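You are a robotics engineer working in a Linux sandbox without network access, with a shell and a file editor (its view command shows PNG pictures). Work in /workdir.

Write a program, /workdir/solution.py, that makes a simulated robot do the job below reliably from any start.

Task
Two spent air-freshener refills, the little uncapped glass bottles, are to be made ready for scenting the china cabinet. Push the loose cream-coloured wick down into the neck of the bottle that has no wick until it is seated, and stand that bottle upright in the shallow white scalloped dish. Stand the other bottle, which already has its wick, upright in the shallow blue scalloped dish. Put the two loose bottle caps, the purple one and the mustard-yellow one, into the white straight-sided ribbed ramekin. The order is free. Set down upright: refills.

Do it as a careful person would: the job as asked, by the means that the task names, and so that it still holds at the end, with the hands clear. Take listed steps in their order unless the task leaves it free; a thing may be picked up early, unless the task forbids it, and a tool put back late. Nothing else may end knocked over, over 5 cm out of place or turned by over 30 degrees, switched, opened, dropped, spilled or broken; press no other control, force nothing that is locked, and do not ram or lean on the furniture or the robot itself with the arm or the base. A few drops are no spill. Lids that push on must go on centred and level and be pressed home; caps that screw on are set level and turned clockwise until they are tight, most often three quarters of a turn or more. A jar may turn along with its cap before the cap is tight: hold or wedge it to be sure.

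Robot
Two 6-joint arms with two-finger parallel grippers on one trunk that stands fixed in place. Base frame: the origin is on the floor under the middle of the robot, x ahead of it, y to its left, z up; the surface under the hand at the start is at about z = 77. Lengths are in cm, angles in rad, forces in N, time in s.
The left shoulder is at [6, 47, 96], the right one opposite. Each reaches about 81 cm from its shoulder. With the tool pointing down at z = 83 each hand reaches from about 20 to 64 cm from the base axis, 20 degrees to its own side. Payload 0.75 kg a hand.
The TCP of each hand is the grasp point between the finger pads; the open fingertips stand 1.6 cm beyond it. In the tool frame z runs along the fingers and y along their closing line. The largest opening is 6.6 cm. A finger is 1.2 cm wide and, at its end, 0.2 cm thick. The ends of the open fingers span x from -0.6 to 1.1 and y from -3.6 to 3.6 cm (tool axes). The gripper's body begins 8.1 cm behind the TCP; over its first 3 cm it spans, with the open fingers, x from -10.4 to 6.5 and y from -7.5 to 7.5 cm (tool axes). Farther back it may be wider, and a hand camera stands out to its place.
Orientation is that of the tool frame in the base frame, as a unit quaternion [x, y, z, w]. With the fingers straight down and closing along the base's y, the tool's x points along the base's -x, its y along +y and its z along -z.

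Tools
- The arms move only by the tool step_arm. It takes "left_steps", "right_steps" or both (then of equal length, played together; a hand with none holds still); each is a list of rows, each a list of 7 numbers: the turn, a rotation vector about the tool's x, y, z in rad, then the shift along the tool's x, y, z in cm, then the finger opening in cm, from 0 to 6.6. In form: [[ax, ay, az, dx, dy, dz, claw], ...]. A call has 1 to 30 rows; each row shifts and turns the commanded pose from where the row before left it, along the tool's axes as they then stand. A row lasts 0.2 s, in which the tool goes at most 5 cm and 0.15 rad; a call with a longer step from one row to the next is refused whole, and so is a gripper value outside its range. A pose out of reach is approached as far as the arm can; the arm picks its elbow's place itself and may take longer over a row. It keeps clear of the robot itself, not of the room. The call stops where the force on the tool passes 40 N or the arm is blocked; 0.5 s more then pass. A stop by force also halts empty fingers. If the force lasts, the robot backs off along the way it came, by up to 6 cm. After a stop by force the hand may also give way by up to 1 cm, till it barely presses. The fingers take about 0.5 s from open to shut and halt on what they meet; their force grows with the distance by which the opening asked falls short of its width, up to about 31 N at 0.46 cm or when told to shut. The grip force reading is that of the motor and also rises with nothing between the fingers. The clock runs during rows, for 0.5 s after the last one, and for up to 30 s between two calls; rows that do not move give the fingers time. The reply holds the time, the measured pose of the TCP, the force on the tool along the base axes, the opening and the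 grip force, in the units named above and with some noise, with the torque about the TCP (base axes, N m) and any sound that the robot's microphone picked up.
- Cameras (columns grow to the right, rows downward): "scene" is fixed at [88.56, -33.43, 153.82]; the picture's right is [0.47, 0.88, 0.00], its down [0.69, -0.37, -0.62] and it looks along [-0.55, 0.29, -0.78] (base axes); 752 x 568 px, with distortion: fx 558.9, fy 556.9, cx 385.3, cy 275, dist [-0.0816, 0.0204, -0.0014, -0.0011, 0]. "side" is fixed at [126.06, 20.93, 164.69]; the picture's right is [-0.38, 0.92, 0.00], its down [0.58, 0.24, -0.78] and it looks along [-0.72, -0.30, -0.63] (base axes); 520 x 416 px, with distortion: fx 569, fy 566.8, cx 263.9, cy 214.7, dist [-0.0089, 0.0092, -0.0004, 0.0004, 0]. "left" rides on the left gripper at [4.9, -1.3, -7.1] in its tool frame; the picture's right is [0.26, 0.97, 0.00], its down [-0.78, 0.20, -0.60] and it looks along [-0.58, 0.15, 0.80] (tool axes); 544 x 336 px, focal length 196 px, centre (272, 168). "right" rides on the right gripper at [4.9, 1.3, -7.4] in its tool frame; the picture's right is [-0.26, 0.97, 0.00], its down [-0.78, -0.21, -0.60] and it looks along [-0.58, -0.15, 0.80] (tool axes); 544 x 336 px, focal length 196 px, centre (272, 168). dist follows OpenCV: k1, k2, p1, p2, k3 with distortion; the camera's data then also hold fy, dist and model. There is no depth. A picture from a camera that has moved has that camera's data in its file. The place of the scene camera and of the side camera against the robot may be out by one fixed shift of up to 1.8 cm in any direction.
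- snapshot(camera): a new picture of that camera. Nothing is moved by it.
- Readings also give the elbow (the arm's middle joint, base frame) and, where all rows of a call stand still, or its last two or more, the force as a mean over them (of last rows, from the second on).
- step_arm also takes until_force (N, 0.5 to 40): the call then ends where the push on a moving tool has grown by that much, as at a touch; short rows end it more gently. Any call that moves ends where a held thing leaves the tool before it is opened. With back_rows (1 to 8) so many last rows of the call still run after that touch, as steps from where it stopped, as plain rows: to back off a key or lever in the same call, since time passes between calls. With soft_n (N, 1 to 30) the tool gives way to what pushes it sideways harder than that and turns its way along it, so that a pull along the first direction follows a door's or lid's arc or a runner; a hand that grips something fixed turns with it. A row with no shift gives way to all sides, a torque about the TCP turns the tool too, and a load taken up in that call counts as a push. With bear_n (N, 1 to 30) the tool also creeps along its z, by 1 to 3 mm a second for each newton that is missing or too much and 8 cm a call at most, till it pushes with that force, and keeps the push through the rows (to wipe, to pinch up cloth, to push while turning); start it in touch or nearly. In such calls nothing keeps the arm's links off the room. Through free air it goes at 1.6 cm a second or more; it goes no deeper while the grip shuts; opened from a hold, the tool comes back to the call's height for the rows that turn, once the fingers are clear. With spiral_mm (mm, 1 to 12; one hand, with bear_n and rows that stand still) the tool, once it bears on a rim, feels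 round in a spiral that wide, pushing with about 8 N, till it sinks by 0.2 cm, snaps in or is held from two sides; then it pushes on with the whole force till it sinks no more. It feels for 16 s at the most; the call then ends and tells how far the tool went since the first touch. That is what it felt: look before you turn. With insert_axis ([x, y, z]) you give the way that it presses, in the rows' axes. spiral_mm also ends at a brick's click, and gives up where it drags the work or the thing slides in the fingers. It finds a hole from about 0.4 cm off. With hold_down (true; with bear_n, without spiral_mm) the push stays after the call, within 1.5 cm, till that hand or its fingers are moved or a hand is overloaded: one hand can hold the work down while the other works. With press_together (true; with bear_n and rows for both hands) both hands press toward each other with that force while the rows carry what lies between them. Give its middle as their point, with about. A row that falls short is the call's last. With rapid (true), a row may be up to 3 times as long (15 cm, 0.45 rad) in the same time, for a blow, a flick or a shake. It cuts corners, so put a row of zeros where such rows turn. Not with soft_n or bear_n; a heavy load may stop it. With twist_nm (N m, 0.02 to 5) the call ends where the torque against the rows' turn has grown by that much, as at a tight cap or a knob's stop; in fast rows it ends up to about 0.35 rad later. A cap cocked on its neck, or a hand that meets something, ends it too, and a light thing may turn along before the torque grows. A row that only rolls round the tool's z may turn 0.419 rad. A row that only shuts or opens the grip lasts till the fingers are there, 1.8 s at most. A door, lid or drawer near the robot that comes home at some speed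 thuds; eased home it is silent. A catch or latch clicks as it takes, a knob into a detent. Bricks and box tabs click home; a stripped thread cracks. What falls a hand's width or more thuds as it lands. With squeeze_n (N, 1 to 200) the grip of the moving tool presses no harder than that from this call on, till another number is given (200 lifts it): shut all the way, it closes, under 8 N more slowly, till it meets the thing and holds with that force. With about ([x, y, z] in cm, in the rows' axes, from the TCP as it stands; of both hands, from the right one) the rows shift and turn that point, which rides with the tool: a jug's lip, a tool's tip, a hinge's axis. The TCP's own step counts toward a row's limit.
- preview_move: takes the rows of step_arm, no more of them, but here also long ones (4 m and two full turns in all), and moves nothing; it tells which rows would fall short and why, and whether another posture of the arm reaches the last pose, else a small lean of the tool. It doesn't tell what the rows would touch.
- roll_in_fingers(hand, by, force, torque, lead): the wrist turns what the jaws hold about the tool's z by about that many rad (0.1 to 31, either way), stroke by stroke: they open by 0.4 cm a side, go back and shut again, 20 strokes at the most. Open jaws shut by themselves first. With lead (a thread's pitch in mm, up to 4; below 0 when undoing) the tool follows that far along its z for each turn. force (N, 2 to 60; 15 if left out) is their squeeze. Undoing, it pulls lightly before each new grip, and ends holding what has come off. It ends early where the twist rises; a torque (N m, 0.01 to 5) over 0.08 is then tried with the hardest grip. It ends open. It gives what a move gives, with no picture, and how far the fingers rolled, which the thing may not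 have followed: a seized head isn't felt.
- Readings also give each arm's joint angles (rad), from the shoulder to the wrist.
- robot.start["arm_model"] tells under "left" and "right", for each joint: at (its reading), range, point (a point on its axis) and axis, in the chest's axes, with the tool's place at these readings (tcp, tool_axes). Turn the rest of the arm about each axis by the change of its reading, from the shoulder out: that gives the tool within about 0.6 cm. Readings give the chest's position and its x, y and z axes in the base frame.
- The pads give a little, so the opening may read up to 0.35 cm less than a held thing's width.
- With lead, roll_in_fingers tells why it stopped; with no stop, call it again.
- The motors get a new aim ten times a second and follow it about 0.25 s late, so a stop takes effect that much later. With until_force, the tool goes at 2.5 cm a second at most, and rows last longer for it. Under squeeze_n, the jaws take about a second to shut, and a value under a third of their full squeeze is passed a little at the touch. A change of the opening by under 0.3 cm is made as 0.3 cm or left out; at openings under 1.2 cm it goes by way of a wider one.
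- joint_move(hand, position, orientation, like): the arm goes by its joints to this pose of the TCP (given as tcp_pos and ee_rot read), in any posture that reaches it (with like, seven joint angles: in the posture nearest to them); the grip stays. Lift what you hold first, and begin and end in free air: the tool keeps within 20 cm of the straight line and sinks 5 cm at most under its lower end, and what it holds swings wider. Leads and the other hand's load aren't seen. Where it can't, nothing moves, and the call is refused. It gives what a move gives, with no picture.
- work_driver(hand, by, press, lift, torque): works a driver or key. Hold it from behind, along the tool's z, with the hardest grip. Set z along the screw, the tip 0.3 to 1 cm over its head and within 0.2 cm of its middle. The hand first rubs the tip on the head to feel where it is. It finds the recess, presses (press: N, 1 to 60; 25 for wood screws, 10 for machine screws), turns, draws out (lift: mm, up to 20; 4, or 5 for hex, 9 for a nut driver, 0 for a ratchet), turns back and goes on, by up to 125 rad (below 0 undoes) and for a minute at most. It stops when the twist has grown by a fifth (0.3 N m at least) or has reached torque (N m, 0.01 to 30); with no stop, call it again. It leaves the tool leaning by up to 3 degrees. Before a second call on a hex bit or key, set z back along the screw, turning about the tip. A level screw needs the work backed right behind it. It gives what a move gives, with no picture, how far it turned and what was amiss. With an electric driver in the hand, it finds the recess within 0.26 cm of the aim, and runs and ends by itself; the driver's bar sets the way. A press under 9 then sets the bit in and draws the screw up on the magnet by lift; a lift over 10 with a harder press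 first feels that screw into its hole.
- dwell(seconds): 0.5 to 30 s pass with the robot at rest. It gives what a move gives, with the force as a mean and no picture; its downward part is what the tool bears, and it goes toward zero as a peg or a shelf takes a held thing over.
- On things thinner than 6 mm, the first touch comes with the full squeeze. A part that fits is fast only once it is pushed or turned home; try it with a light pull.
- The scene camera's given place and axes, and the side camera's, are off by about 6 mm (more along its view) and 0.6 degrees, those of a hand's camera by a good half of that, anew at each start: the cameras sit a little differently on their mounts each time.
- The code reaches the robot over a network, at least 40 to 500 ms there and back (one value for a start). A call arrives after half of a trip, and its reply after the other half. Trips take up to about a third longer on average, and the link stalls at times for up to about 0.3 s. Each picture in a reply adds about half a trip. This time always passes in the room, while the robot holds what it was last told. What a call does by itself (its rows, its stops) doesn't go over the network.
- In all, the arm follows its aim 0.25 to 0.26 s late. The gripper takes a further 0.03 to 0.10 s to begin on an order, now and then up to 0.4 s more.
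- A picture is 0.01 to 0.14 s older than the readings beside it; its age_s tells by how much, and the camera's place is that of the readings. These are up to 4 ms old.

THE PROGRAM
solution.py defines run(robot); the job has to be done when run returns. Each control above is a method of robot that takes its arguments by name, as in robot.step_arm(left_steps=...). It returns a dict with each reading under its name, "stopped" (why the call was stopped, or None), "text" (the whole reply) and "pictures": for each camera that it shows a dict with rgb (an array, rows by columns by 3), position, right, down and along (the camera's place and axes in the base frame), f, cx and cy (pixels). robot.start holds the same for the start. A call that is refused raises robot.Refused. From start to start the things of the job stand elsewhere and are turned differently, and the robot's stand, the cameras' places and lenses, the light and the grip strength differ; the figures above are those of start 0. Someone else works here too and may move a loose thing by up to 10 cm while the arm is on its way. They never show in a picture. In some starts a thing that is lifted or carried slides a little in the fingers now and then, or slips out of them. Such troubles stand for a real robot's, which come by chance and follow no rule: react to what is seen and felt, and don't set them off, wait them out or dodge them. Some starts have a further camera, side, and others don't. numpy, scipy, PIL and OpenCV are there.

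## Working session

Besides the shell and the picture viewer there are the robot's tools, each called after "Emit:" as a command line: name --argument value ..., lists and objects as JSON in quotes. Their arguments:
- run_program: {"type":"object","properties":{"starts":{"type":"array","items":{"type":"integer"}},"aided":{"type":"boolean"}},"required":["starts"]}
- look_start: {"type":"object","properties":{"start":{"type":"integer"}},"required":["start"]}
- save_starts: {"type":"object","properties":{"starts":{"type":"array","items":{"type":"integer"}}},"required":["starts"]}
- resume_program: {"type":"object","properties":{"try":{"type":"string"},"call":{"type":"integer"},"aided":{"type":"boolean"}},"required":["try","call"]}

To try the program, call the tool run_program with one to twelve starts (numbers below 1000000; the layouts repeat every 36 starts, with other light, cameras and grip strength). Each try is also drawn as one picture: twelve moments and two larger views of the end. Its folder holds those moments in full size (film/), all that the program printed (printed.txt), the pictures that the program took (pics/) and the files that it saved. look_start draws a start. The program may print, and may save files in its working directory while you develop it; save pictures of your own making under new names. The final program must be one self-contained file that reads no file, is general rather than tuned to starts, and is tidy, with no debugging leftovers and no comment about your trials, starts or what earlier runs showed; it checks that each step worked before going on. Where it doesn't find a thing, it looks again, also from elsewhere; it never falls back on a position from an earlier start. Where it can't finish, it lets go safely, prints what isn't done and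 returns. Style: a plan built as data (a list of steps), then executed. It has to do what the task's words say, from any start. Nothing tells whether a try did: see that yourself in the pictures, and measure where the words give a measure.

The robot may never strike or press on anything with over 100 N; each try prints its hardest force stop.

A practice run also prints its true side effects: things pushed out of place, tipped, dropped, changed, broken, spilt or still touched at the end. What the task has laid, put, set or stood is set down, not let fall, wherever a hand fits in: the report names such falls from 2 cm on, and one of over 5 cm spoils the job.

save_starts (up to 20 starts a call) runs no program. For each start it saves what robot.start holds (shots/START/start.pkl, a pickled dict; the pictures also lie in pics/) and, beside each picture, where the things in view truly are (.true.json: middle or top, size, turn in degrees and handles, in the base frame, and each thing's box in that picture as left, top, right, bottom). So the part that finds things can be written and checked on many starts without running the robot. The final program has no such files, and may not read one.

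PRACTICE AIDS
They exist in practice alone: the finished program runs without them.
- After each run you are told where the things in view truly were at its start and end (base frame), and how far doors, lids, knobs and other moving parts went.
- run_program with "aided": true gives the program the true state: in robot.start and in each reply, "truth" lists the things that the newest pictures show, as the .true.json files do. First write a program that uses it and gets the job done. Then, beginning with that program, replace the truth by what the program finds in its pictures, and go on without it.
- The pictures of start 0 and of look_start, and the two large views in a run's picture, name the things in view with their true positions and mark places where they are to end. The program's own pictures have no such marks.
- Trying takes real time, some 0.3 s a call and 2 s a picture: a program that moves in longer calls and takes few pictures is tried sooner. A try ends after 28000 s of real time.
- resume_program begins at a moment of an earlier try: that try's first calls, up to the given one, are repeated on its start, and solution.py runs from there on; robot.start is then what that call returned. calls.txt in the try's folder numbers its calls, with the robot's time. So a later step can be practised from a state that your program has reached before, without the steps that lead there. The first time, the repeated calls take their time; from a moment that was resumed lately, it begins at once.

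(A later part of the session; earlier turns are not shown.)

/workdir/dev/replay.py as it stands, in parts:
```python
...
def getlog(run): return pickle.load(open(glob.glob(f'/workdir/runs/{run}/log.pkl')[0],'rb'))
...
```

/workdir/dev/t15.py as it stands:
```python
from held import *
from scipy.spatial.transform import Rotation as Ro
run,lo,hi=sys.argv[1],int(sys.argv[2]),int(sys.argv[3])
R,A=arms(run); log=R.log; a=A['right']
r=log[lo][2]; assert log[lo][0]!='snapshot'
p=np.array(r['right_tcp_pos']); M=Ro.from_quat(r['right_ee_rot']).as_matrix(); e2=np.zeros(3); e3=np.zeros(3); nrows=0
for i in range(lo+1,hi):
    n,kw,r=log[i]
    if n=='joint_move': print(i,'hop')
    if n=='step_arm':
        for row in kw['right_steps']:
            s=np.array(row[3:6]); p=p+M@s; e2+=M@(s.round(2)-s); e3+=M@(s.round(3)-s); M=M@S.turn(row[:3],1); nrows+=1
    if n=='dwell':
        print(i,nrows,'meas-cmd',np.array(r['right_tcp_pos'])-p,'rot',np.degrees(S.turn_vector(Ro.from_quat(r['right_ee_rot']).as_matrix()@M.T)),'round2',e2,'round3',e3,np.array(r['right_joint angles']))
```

```bash
cd /workdir/dev; python t15.py 013_start33 85 310 | cut -c1-190
```

```text
99 24 meas-cmd [-0.06  0.23  0.18] rot [0.23 0.11 0.03] round2 [0.03 0.13 0.02] round3 [-0.  0. -0.] [-0.08  0.52  0.    1.84  1.65  0.71 -2.15]
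105 62 meas-cmd [-0.03  0.13  0.14] rot [ 0.04 -0.26  0.09] round2 [-0.    0.12  0.18] round3 [-0.    0.01  0.  ] [-0.09  0.48  0.    1.84  1.6   0.71 -2.09]
119 86 meas-cmd [-0.02  0.37  0.38] rot [ 0.47 -0.17 -0.19] round2 [0.03 0.25 0.2 ] round3 [-0.    0.01  0.  ] [-0.09  0.52  0.    1.84  1.66  0.71 -2.16]
125 124 meas-cmd [-0.07  0.27  0.32] rot [ 0.15 -0.1   0.07] round2 [-0.    0.23  0.34] round3 [-0.01  0.01 -0.  ] [-0.09  0.48  0.    1.84  1.6   0.72 -2.09]
130 130 meas-cmd [-0.11  0.4   0.37] rot [ 0.38 -0.01  0.08] round2 [-0.    0.26  0.35] round3 [-0.01  0.01 -0.  ] [-0.09  0.49  0.    1.84  1.61  0.72 -2.1 ]
135 163 meas-cmd [0.03 0.25 0.24] rot [-0.05  0.09  0.01] round2 [0.02 0.32 0.25] round3 [-0.01  0.01  0.  ] [-0.11  0.43  0.    1.86  1.56  0.72 -2.05]
154 197 meas-cmd [-0.05  0.57  0.2 ] rot [0.03 0.24 0.14] round2 [0.06 0.5  0.31] round3 [-0.01  0.01  0.  ] [-0.1   0.49  0.    1.87  1.63  0.72 -2.15]
164 246 meas-cmd [0.25 0.55 0.4 ] rot [ 0.05 -0.04  0.17] round2 [0.24 0.57 0.41] round3 [-0.01  0.01  0.01] [-0.1   0.44  0.    1.85  1.55  0.72 -2.04]
183 280 meas-cmd [0.18 0.88 0.44] rot [0.16 0.02 0.27] round2 [0.28 0.75 0.46] round3 [-0.01  0.01  0.01] [-0.09  0.49  0.    1.86  1.63  0.72 -2.14]
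185 280 meas-cmd [0.16 0.89 0.37] rot [0.11 0.16 0.26] round2 [0.28 0.75 0.46] round3 [-0.01  0.01  0.01] [-0.09  0.49  0.    1.86  1.63  0.72 -2.14]
190 316 meas-cmd [0.29 0.65 0.53] rot [-0.03 -0.06  0.15] round2 [0.26 0.66 0.56] round3 [-0.01  0.   -0.  ] [-0.11  0.46  0.    1.87  1.59  0.73 -2.1 ]
206 344 meas-cmd [0.27 0.84 0.84] rot [ 0.34 -0.01  0.22] round2 [0.3  0.82 0.59] round3 [-0.01  0.   -0.  ] [-0.11  0.5   0.    1.87  1.65  0.73 -2.17]
211 380 meas-cmd [0.22 0.9  0.57] rot [0.15 0.17 0.14] round2 [0.21 0.86 0.67] round3 [-0.01  0.   -0.  ] [-0.09  0.47  0.    1.83  1.59  0.71 -2.07]
228 410 meas-cmd [0.2  1.14 0.84] rot [ 0.36  0.   -0.03] round2 [0.26 1.03 0.7 ] round3 [-0.01  0.01 -0.  ] [-0.08  0.52  0.    1.84  1.66  0.71 -2.15]
233 447 meas-cmd [0.33 1.06 0.43] rot [0.24 0.21 0.18] round2 [0.31 0.99 0.56] round3 [-0.01  0.   -0.01] [-0.09  0.48  0.    1.82  1.58  0.72 -2.06]
250 477 meas-cmd [0.31 1.3  0.82] rot [0.45 0.15 0.19] round2 [0.36 1.16 0.59] round3 [-0.01  0.   -0.  ] [-0.09  0.53  0.    1.83  1.64  0.72 -2.14]
255 514 meas-cmd [0.31 1.17 0.37] rot [-0.08  0.02  0.39] round2 [0.42 1.12 0.42] round3 [-0.01  0.01  0.  ] [-0.09  0.48  0.    1.82  1.58  0.72 -2.07]
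274 548 meas-cmd [0.31 1.42 0.32] rot [0.04 0.36 0.32] round2 [0.46 1.3  0.47] round3 [-0.01  0.01  0.  ] [-0.09  0.54  0.    1.83  1.65  0.71 -2.16]
308 639 meas-cmd [0.15 1.31 0.12] rot [-0.06  0.77  0.55] round2 [0.44 1.21 0.44] round3 [-0.01  0.01  0.  ] [ 0.03  0.52  0.    1.39  0.42  0.99 -1.05]
```

```bash
cd /workdir/dev; cat > t16.py <<'E'
from replay import *
run,lo,hi=sys.argv[1],int(sys.argv[2]),int(sys.argv[3])
st,log=getlog(run); last=None
for i in range(lo,hi):
    n,kw,r=log[i]
    if n=='snapshot': continue
    T={t['name']:t for t in r.get('truth') or []}; w=T.get('vanilla wick'); b=T.get('vanilla refill bottle')
    print(i+1,n[:4],np.array(r['right_tcp_pos']),'F',np.array(r['right_ft_force']),'op',r['right_opening'],w and (w['centre'],w['foot_top_z'],w['tilt']),b and (b['centre'],b['tilt']),[l for l in r['text'].split('\n') if 'heard' in l])
E
python t16.py 013_start5 150 156; python t16.py 013_start5 166 172; echo; python t16.py 013_start33 283 287; python t16.py 013_start33 301 307; python - <<'E'
import sys; sys.path.insert(0,'/workdir/dev')
from replay import *
st,log=getlog('013_start5'); print([t for t in st['truth'] if 'wick' in t['name']])
E
```

```text
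151 step [ 53.59 -36.83  85.71] F [-4.  -2.2  6. ] op 0.48 ([53.7, -38.5, 84.2], [80.2, 88.2], 1) ([53.9, -38.4, 80.1], 2) []
152 step [ 53.68 -36.68  85.64] F [-0.6  1.7  5.2] op 0.48 ([53.9, -38.4, 84.2], [80.2, 88.2], 1) ([53.9, -38.4, 80.1], 1) []
153 step [ 53.67 -36.67  85.62] F [2.8 2.1 4.9] op 2.48 ([54.0, -38.4, 81.6], [77.6, 85.6], 0) ([54.0, -38.4, 80.0], 0) []
154 step [ 53.72 -36.74  91.41] F [-0.4  0.7 -9.4] op 2.48 ([54.0, -38.4, 81.6], [77.6, 85.6], 0) ([54.0, -38.4, 80.0], 0) []
155 step [ 54.99 -37.77  91.25] F [-12.   -3.3   5.3] op 2.48 ([54.0, -38.4, 81.6], [77.6, 85.6], 0) ([54.0, -38.4, 80.0], 0) []
156 step [ 55.08 -37.73  91.16] F [-11.6  -4.1   4.9] op 0.0 ([54.0, -38.4, 81.6], [77.6, 85.6], 0) ([54.0, -38.4, 80.0], 0) []
167 step [ 55.   -38.02  87.95] F [-2.5 -3.1  5.7] op 0.0 ([54.0, -38.4, 81.6], [77.6, 85.6], 0) ([54.0, -38.4, 80.0], 0) []
168 step [ 55.07 -37.94  87.72] F [ 0.4 -1.6  5.8] op 0.0 ([54.0, -38.4, 81.6], [77.6, 85.6], 0) ([54.0, -38.4, 80.0], 0) []
169 step [ 55.15 -37.82  87.68] F [2.3 0.  6.7] op 0.0 ([54.0, -38.4, 81.6], [77.6, 85.6], 1) ([54.0, -38.4, 80.0], 0) []
170 step [ 55.19 -37.81  87.66] F [ 1.  -1.2  9.3] op 0.0 ([54.0, -38.4, 81.6], [77.6, 85.6], 1) ([54.0, -38.4, 80.1], 0) []
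171 step [ 55.08 -37.79  90.98] F [ 0.4  1.2 -9.9] op 0.0 ([54.0, -38.4, 81.6], [77.6, 85.6], 0) ([54.0, -38.4, 80.0], 0) []
172 step [ 55.1  -37.78  91.06] F [ 3.9  2.7 -8.2] op 6.59 ([54.0, -38.4, 81.6], [77.6, 85.6], 0) ([54.0, -38.4, 80.0], 0) []

284 step [ 59.65 -38.54  85.13] F [-1.1 -0.2  5.7] op 0.48 ([60.5, -37.5, 84.3], [80.3, 88.3], 2) ([60.4, -37.6, 80.1], 0) []
285 step [ 59.64 -38.55  85.03] F [-0.6  1.2 -0.1] op 2.48 ([60.4, -37.7, 81.6], [77.6, 85.6], 3) ([60.4, -37.6, 80.0], 0) []
286 step [ 59.89 -38.62  90.95] F [-1.  -0.4 -7.7] op 2.48 ([60.4, -37.7, 81.6], [77.6, 85.6], 3) ([60.4, -37.6, 80.0], 0) []
287 step [ 61.08 -36.33  91.23] F [-15.9   0.4   2.4] op 2.48 ([60.4, -37.7, 81.6], [77.6, 85.6], 3) ([60.4, -37.6, 80.0], 0) []
302 step [ 61.03 -36.19  87.08] F [ 2.9 -0.6  5.8] op 0.0 ([60.4, -37.7, 81.6], [77.6, 85.6], 3) ([60.4, -37.6, 80.0], 0) []
303 step [ 60.97 -36.18  86.7 ] F [-2.6 -1.5  5.8] op 0.0 ([60.4, -37.7, 81.6], [77.6, 85.6], 3) ([60.4, -37.6, 80.0], 0) []
304 step [ 61.01 -36.2   86.57] F [-2.1 -0.4  5.3] op 0.0 ([60.4, -37.7, 81.6], [77.6, 85.6], 3) ([60.4, -37.6, 80.0], 0) []
305 step [ 61.1  -36.23  86.53] F [-0.1 -0.5  7.8] op 0.0 ([60.4, -37.7, 81.6], [77.6, 85.6], 3) ([60.4, -37.6, 80.0], 0) []
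306 step [ 61.1  -36.21  89.95] F [-0.9  1.5 -9.5] op 0.0 ([60.3, -37.7, 81.4], [77.4, 85.4], 2) ([60.4, -37.6, 80.0], 0) []
307 step [ 61.19 -36.19  90.22] F [ 6.1  0.  -8. ] op 6.59 ([60.3, -37.7, 81.4], [77.4, 85.4], 2) ([60.4, -37.6, 80.0], 0) []
[{'name': 'vanilla wick', 'centre': [34.0, -20.0, 77.3], 'size': [0.7, 0.7, 8.0], 'yaw': 180.0, 'tilt': 90, 'foot_top_z': [76.9, 77.8]}, {'name': 'lavender wick', 'centre': [41.0, -14.0, 81.5], 'size': [0.7, 0.7, 8.0], 'yaw': 180.0, 'tilt': 0, 'foot_top_z': [77.5, 85.5]}]
```

```bash
cd /workdir/dev; wc -l p1_vision.py p2_arm.py p3_plan.py p4_job.py rec.py; cat p1_vision.py
```

```text
  467 p1_vision.py
  311 p2_arm.py
   90 p3_plan.py
  633 p4_job.py
   89 rec.py
 1590 total
"""Ready two air-freshener refills for the china cabinet and tidy their caps away.

Lengths are in cm and angles in rad, in the robot's base frame unless a name says otherwise.
"""
from copy import copy
from dataclasses import dataclass, field, replace
from itertools import product
from typing import Callable

import cv2
import numpy as np
from scipy.optimize import least_squares
from scipy.spatial.transform import Rotation

X, Y, Z = np.eye(3)
TABLE = 77.0
WORK_LOW, WORK_HIGH = np.array([15.0, -54.0]), np.array([86.0, 28.0])
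WICK_LENGTH, WICK_RADIUS, WICK_PROUD = 8.0, 0.35, 2.4
COLLAR_RADIUS, HOLE_RADIUS = 1.1, 0.4
OPEN = 6.6
WICK_GRASP, WICK_TILT = 4.0, np.radians(60)


class Trouble(Exception):
    """A step did not go as intended."""


def unit(v):
    return v / np.maximum(np.linalg.norm(v, axis=-1, keepdims=True), 1e-9)


def dot(a, b):
    return np.sum(a * b, axis=-1, keepdims=True)


def flat(v):
    return v * [1, 1, 0]


def span(v):
    return np.linalg.norm(flat(v), axis=-1)


def heading(angle):
    return np.stack([np.cos(angle), np.sin(angle), np.zeros_like(angle)], -1)


def circle(count):
    return heading(np.arange(count) * 2 * np.pi / count)


def bearing(v):
    return float(np.arctan2(v[1], v[0]))


def turn(axis, angle):
    return cv2.Rodrigues(np.asarray(axis, float) * angle)[0]


def turn_vector(matrix):
    return Rotation.from_matrix(matrix).as_rotvec()


def ticks(first, last, count):
    return np.linspace(first, last, count)[:, None]


def grid(low, high, step):
    """Points on the table between two corners."""
    x, y = np.meshgrid(np.arange(low[0], high[0], step), np.arange(low[1], high[1], step))
    return np.stack([x.ravel(), y.ravel(), np.full(x.size, TABLE)], 1)


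def disc(radius, step):
    """Level offsets that fill a circle."""
    offsets = flat(grid((-radius, -radius), (radius, radius), step))
    return offsets[span(offsets) < radius]


# ---------------------------------------------------------------- the things

COLLAR_SPOTS = disc(0.95, 0.04)


@dataclass(frozen=True)
class Kind:
    """A round thing: its size, how it looks, and its body as rings (inner and outer radius, bottom, top)."""
    radius: float
    height: float
    colour: str
    outline: str
    rings: tuple
    floor: float = 0.0


DISH = ((0, 5.4, 0, 0.4), (3.9, 5.4, 0, 2.1))
KINDS = {
    "white dish": Kind(5.5, 2.0, "white", "rim", DISH, floor=0.4),
    "blue dish": Kind(5.5, 2.0, "blue", "rim", DISH, floor=0.4),
    "ramekin": Kind(4.6, 4.65, "grey", "rim", ((0, 4.5, 0, 0.8), (3.9, 4.5, 0, 4.6)), floor=0.8),
    "purple cap": Kind(1.25, 4.0, "purple", "can", ((0, 1.25, 0, 4.0),)),
    "yellow cap": Kind(1.25, 4.0, "yellow", "can", ((0, 1.25, 0, 4.0),)),
    "bottle": Kind(2.05, 6.1, "white", "collar", ((0, 2.05, 0, 4.8), (0, COLLAR_RADIUS, 0, 6.1))),
    "wick": Kind(WICK_RADIUS, WICK_LENGTH, "cream", "rod", ((0, WICK_RADIUS, 0, WICK_LENGTH),)),
}


@dataclass
class Thing:
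    """A thing as seen: the middle of its foot, and the direction from there to its top."""
    kind: str
    foot: np.ndarray
    axis: np.ndarray
    score: float = 0.0
    proud: float = 0.0

    @property
    def upright(self):
        return self.axis[2] > 0.9

    @property
    def level(self):
        """The height of what it rests on."""
        return self.foot[2] - (0 if self.upright else KINDS[self.kind].radius)

    def at(self, height):
        return self.foot + self.axis * height

    @property
    def top(self):
        return self.at(KINDS[self.kind].height)

    @property
    def middle(self):
        return self.at(KINDS[self.kind].height / 2)

    @property
    def rings(self):
        kind = KINDS[self.kind]
        return kind.rings + (((0, WICK_RADIUS, 0, kind.height + self.proud),) if self.proud else ())

    def distance(self, points):
        """How far the nearest of these points is from the thing's body."""
        along = (points - self.foot) @ self.axis
        out = np.linalg.norm(points - self.foot - along[..., None] * self.axis, axis=-1)
        nearest = np.inf
        for inner, outer, bottom, top in self.rings:
            sideways = np.maximum(out - outer, inner - out if inner else -np.inf)
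            lengthwise = np.maximum(along - top, bottom - along)
            gap = np.hypot(np.maximum(sideways, 0), np.maximum(lengthwise, 0))
            nearest = min(nearest, (gap + np.minimum(np.maximum(sideways, lengthwise), 0)).min())
        return nearest


# ---------------------------------------------------------------- pictures

def ramp(value, low, high):
    return np.clip((value - low) / (high - low), 0, 1)


def chroma(rgb):
    """Brightness, red against green, and a violet-to-yellow measure on which the wood reads zero."""
    red, green, blue = np.moveaxis(np.log(rgb + 4), -1, 0)
    return rgb[..., 1:].mean(-1), red - green, blue - green + 0.55 * (red - green)


def likeness(colour, rgb):
    """How well white-balanced pixels suit a colour, from 0 to 1."""
    light, warm, violet = chroma(rgb)
    cool = violet - 1.55 * warm
    if colour == "purple":
        return ramp(violet, 0.14, 0.26) * ramp(warm, -0.08, 0.0)
    if colour == "yellow":
        return ramp(-violet, 0.1, 0.24) * ramp(warm, 0.08, 0.16)
    if colour == "blue":
        return ramp(cool, 0.08, 0.16) * ramp(light, 70, 110) * ramp(cool + warm, 0.0, 0.04)
    if colour == "cream":
        return ramp(light, 60, 90) * ramp(warm, 0.24, 0.16) * np.maximum(ramp(cool, -0.02, -0.08), ramp(light, 200, 230))
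    if colour == "wood":
        return ramp(warm, 0.0, 0.06) * ramp(violet, -0.2, -0.12) * ramp(violet, 0.26, 0.14)
    neutral = ramp(cool, 0.15, 0.08) * ramp(warm, 0.15, 0.09) * ramp(violet, -0.17, -0.11)
    return neutral * (ramp(light, 70, 100) if colour == "white" else ramp(light, 35, 60))


def contrast(colour, inside, outside):
    """How clearly a thing of this colour ends between two pixels; about 1 at a plain edge."""
    light_in, warm_in, violet_in = chroma(inside)
    light_out, warm_out, violet_out = chroma(outside)
    if colour == "purple":
        return (violet_in - violet_out) / 0.25
    if colour == "yellow":
        return (violet_out - violet_in) / 0.2
    lighter = (light_in - light_out) / (light_in + light_out + 20) / 0.22
    return lighter + (warm_out - warm_in) / 0.5 if colour == "blue" else lighter


class View:
    """A picture together with the place it was taken from."""

    def __init__(self, picture):
        self.rgb = np.asarray(picture["rgb"], np.float32)
        self.smooth = self.rgb
        self.hidden = np.zeros(self.rgb.shape[:2], np.uint8)
        self.position = np.array(picture["position"], float)
        self.axes = Rotation.from_matrix(
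            np.array([picture[name] for name in ("right", "down", "along")], float).T).as_matrix()
        self.focal = float(picture["f"])
        self.centre = np.array([picture["cx"], picture["cy"]], float) - 0.5

    def balance(self, gains):
        self.smooth = cv2.GaussianBlur(self.rgb * gains.astype(np.float32), (0, 0), 0.7)

    def project(self, points):
        local = (points - self.position) @ self.axes
        return np.clip(local[..., :2] / np.maximum(local[..., 2:], 1e-3), -9, 9) * self.focal + self.centre

    def pixel_size(self, points):
        return np.linalg.norm(points - self.position, axis=-1, keepdims=True) / self.focal

    def sample(self, points):
        """The colours at these points, and which of them the picture shows."""
        image, (rows, columns) = self.smooth, self.hidden.shape
        u, v = np.moveaxis(self.project(points), -1, 0)
        seen = (u > 0) & (v > 0) & (u < columns - 1) & (v < rows - 1)
        u, v = np.where(seen, u, 0), np.where(seen, v, 0)
        i, j = v.astype(int), u.astype(int)
        a, b = (v - i)[..., None].astype(np.float32), (u - j)[..., None].astype(np.float32)
        rgb = ((image[i, j] * (1 - b) + image[i, j + 1] * b) * (1 - a)
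               + (image[i + 1, j] * (1 - b) + image[i + 1, j + 1] * b) * a)
        return rgb, seen & (self.hidden[i, j] == 0)

    def hide(self, points, margin=3):
        """Mark the convex body with these corners as blocking the view."""
        points = points[(points - self.position) @ self.axes[:, 2] > 0.3]
        if len(points) > 2:
            hull = cv2.convexHull(self.project(points).astype(np.int32))
            cv2.fillConvexPoly(self.hidden, hull, 1)
            cv2.polylines(self.hidden, [hull], True, 1, 2 * margin)

    def through(self, edge):
        """The same view, with all hidden that does not show through the opening with this edge."""
        view = copy(self)
        view.hidden = np.zeros_like(self.hidden)
        view.hide(edge, margin=1)
        view.hidden = (1 - view.hidden) | self.hidden
        return view


# ---------------------------------------------------------------- finding things in pictures

def seen_mean(values, seen):
    return (values * seen).sum(-1) / np.maximum(seen.sum(-1), 1)


def over_views(views, measure):
    """The mean of a measure over the pictures, each weighed by how much of the thing it shows."""
    total = weight = 0.0
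    for view in views:
        value, seen = measure(view)
        shown = ramp(seen.mean(-1), 0.15, 0.45)
        total, weight = total + shown * value, weight + shown
    return total / np.maximum(weight, 1 if len(views) < 4 else 2)


def colour_share(views, colour, points):
    def measure(view):
        rgb, seen = view.sample(points)
        return seen_mean(likeness(colour, rgb), seen), seen
    return over_views(views, measure)


def stands_out(views, colour, spots, around):
    """How clearly these spots differ from what is around them."""
    def measure(view):
        rgb, seen = view.sample(spots[:, None] + np.vstack([0 * Z, around]))
        return np.tanh(contrast(colour, rgb[:, :1], rgb[:, 1:])).mean(1), seen & seen.all(1, keepdims=True)
    return over_views(views, measure)


def sketch(view, kind, foot, axis):
    """For each pose: points on the outline, the way out of the thing there, and points on its body."""
    foot, axis = foot[:, None], axis[:, None]
    top = foot + axis * kind.height
    sight = view.position - foot - axis * dot(view.position - foot, axis) + 1e-6 * X
    near = unit(sight)
    side = np.cross(axis, near)

    def spokes(angles):
        return near * np.cos(angles) + side * np.sin(angles)

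    def rim(centre, radius, out, sign=1):
        return centre + radius * out, np.cross(axis, out), sign * out

    if kind.outline in ("rim", "collar"):
        radius = kind.radius if kind.outline == "rim" else COLLAR_RADIUS
        out = spokes(ticks(0, 2 * np.pi, 25)[1:])
        parts, body = [rim(top, radius, out)], top + 0.7 * radius * out[:, ::2]
        if kind.outline == "collar":
            parts.append(rim(top, HOLE_RADIUS, out[:, ::2], -1))
    else:
        can = kind.outline == "can"
        graze = np.arccos(np.minimum(kind.radius / dot(sight, near), 1))
        spine = foot + axis * kind.height * (ticks(0.1, 0.9, 5) if can else ticks(0.04, 0.66, 9))
        parts = [np.broadcast_arrays(spine + kind.radius * out, axis, out) for out in (spokes(graze), spokes(-graze))]
        body = np.concatenate([spine + share * kind.radius * side for share in ((-0.6, 0, 0.6) if can else (0,))], 1)
        if can:
            for centre, face in ((foot, -axis), (top, axis)):
                middle = np.pi * (dot(view.position - centre, face) > 0)
                parts.append(rim(centre, kind.radius, spokes(middle + abs(middle - graze) * ticks(-0.9, 0.9, 9))))
        else:
            parts.append(np.broadcast_arrays(foot + kind.radius * side * ticks(-0.5, 0.5, 6), side, -axis))
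    points, along, away = (np.concatenate(part, 1) for part in zip(*parts))
    outward = unit(np.cross(along, points - view.position))
    return points, outward * np.sign(dot(outward, away)), body


def support(views, name, foot, axis, slack=0.0, firm=1.0):
    """How well the pictures bear out a thing in each of these poses, from 0 to 1."""
    kind = KINDS[name]
    thinnest = HOLE_RADIUS if kind.outline == "collar" else kind.radius

    def measure(view):
        points, outward, body = sketch(view, kind, foot, axis)
        reach = np.maximum(1.2 * view.pixel_size(points), max(slack, 0.05 * thinnest))
        inside, seen_in = view.sample(points - outward * np.minimum(reach, 0.7 * thinnest))
        outside, seen_out = view.sample(points + outward * reach)
        edges = seen_mean(np.tanh(firm * contrast(kind.colour, inside, outside)), seen_in & seen_out)
        rgb, seen = view.sample(body)
        return np.maximum(edges, 0) * np.sqrt(ramp(seen_mean(likeness(kind.colour, rgb), seen), 0.1, 0.6)), seen_in & seen_out
    return over_views(views, measure)


def refine(views, thing, height_doubt=0.0):
    """Shift a thing, and turn it if it lies, until its outline sits best in the pictures."""
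    anchor = 0.0 if thing.upright else 0.35 * KINDS[thing.kind].height
    centre, yaw, rise = thing.at(anchor), bearing(thing.axis), 0.0
    ray = unit((thing.top if thing.upright else centre) - views[-1].position)
    ways = (0.0, -1.0, 1.0)
    moves = np.array(list(product(ways, ways, ways if height_doubt else (0,), (0,) if thing.upright else ways)))
    for step in np.repeat([0.3, 0.15, 0.08, 0.04, 0.02, 0.01], 3):
        shift = step * (flat(moves[:, :3]) + 2 * moves[:, 2:3] * ray)
        yaws = yaw + step * moves[:, 3] / max(anchor, 1)
        axes = np.tile(thing.axis, (len(moves), 1)) if thing.upright else heading(yaws)
        scores = support(views, thing.kind, centre + shift - anchor * axes, axes, step, firm=0.4)
        if height_doubt:
            scores = scores - 0.004 * ((rise + shift[:, 2]) / height_doubt) ** 2
        best = scores.argmax()
        centre, yaw, rise, axis = centre + shift[best], yaws[best], rise + shift[best, 2], axes[best]
    foot = centre - anchor * axis
    return replace(thing, foot=foot, axis=axis, score=float(support(views, thing.kind, foot[None], axis[None], firm=1.5)[0]))


def in_batches(function, *arrays):
    return np.concatenate([np.zeros(0)] + [function(*(array[i:i + 5000] for array in arrays))
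                                           for i in range(0, len(arrays[0]), 5000)])


def search(views, name, low, high, level, lying=False, most=4):
    """The likeliest places for a thing of this kind between two corners and on this level, best first."""
    kind = KINDS[name]
    step = 0.6 if kind.radius > 5 else 0.3

    def coloured(points):
        return in_batches(lambda part: colour_share(views, kind.colour, part), points)

    spots = grid(low, high, step) + Z * (level - TABLE + (kind.radius if lying else 0))
    probes = (Z[None] * 0 if lying else Z[None] * kind.height / 2 if kind.outline == "can"
              else Z * kind.height + circle(3) * (0.65 * kind.radius if kind.outline == "rim" else 0.75))
    spots = spots[coloured(spots[:, None] + probes) > 0.3]
    if lying:
        axes, anchor = (circle(36), 0.35) if kind.outline == "rod" else (circle(24)[:12], 0.5)
        around = circle(6) * (kind.radius + 0.6)
        spots = spots[in_batches(lambda part: stands_out(views, kind.colour, part, around), spots) > 0.3]
        spots, axes = np.repeat(spots, len(axes), 0), np.tile(axes, (len(spots), 1))
        feet = spots - axes * kind.height * anchor
        keep = coloured(feet[:, None] + axes[:, None] * kind.height * ticks(0.1, 0.6, 2)) > 0.45
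        feet, axes = feet[keep], axes[keep]
    else:
        feet, axes = spots, np.tile(Z, (len(spots), 1))
    scores = in_batches(lambda foot, axis: support(views, name, foot, axis, step), feet, axes)
    middles, found = feet + axes * kind.height / 2, []
    while len(found) < most and len(scores) and scores.max() > 0.25:
        best = scores.argmax()
        found.append(refine(views, Thing(name, feet[best], axes[best]), 0.4 * (len(views) > 3)))
        scores[span(middles - middles[best]) < max(kind.radius * 1.5, kind.height / 2 if lying else 0)] = 0
    return best_first(thing for thing in found if abs(thing.level - level) < 0.95)


def best_first(things):
    return sorted(things, key=lambda thing: -thing.score)


def wick_shadow(views, bottle):
    """How much darker the far side of the collar looks than its flanks: a wick in the neck hides it."""
    def measure(view):
        sight = unit(bottle.top - view.position)
        far = unit(flat(sight))
        side, radii = np.cross(Z, far), np.linspace(0.62, 0.85, 3)[:, None]
        rgb, seen = view.sample(bottle.top + np.vstack([radii * far, radii * side, -radii * side]))
        light = chroma(rgb)[0]
        return 1 - light[:3].mean() / max(light[3:].mean(), 1), seen & seen.all() & (0.4 < -sight[2] < 0.95)
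    return float(over_views(views, measure))


def cap_in_ramekin(views, name, ramekin):
    """The cap as seen through the ramekin's mouth, or None."""
    mouth = ramekin.top + disc(3.6, 0.3)
    if colour_share(views, KINDS[name].colour, mouth) < 0.04:
        return None
    views = [view.through(ramekin.top + 4.1 * circle(16)) for view in views]
    low, high, floor = ramekin.foot[:2] - 3, ramekin.foot[:2] + 3, ramekin.at(KINDS["ramekin"].floor)
    for lying in (False, True):
        for cap in search(views, name, low, high, floor[2], lying, most=1):
            if span(cap.middle - floor) < 3.3 and cap.score > 0.35:
                return cap
    shares = colour_share(views, KINDS[name].colour, mouth[:, None])
    return Thing(name, flat(np.average(mouth, axis=0, weights=shares ** 3)) + Z * floor[2], Z)


def wick_slide(views, wick):
    """How far the held wick, given in tool axes, has slid toward its top by the evidence of these pictures."""
    tcp, axes = views[0].hand
    sight = wick.foot - axes.T @ (views[0].position - tcp)
    side, gap = unit(np.cross(wick.axis, sight)), 1.5 * np.linalg.norm(sight) / views[0].focal

    def differs(inside, outside):
        total = 0.0
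        for view in views:
            first, second = (chroma(view.sample(view.hand[0] + points @ view.hand[1].T)[0]) for points in (inside, outside))
            total += np.tanh(np.hypot((first[0] - second[0]) / (first[0] + second[0] + 20), first[2] - second[2]) / 0.25)
        return total / len(views)

    def flanks(spine):
        return [differs(spine + out * (WICK_RADIUS - gap), spine + out * (WICK_RADIUS + gap)) for out in (side, -side)]

    slides, offsets, stretch = np.arange(-2.6, 2.6, 0.02), np.arange(-0.3, 0.31, 0.01), ticks(0.4, 3.0, 14)
    spines = wick.foot + wick.axis * stretch + side * offsets[:, None, None] * (1 - stretch / WICK_GRASP)
    foot = wick.foot + side * offsets[np.sum(flanks(spines), axis=(0, 2)).argmax()] - wick.axis * 0.15
    tips = (foot + wick.axis * slides[:, None])[:, None]
    within, beyond = (np.minimum(*flanks(tips + way * ticks(0.2, 0.7, 5))).mean(1) for way in (wick.axis, -wick.axis))
    across = tips + side * ticks(-0.15, 0.15, 3)
    ends = differs(across + wick.axis * gap, across - wick.axis * gap).mean(1)
    return slides[(ends + within - beyond - 0.15 * np.minimum(abs(slides), 1)).argmax()]


def tip_on_collar(view, bottle, bare):
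    """Where the tip of the upright wick meets the collar, from the middle of the hole.

    The picture is matched with that of the bare collar, overlaid with the wick and its faint mirror image.
    """
    rgb = view.sample(bottle.top + COLLAR_SPOTS)[0]
    eye = flat(view.position - bottle.top)
    rays = unit(COLLAR_SPOTS - eye)

    def misfit(tip):
        beyond, aside = dot(COLLAR_SPOTS - tip, rays), np.cross(rays, tip - eye)[:, 2:]
        stripe = ramp(abs(aside), WICK_RADIUS + 0.06, WICK_RADIUS - 0.1)
        wick = stripe * ramp(beyond + np.sqrt(np.maximum((WICK_RADIUS - 0.02) ** 2 - aside ** 2, 0)), -0.15, 0.15)
        parts = [(1 - wick) * bare, (stripe - wick) * bare, wick * aside * np.ones(3)] + [wick * tint for tint in np.eye(3)]
        parts = np.reshape(parts, (len(parts), -1)).T
        shares = np.linalg.lstsq(parts.T @ parts + np.diag([0, 0.3 * np.sum(parts[:, 1] ** 2), 0, 0, 0, 0]), parts.T @ rgb.ravel(), rcond=None)[0]
        return np.sum((parts @ shares - rgb.ravel()) ** 2)

    tip = min(disc(1.25, 0.1), key=misfit)
    tip = min(tip + disc(0.12, 0.015), key=misfit)
    behind = -1.35 * unit(eye)
    return tip if misfit(tip) < 0.7 * misfit(behind) else behind
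```

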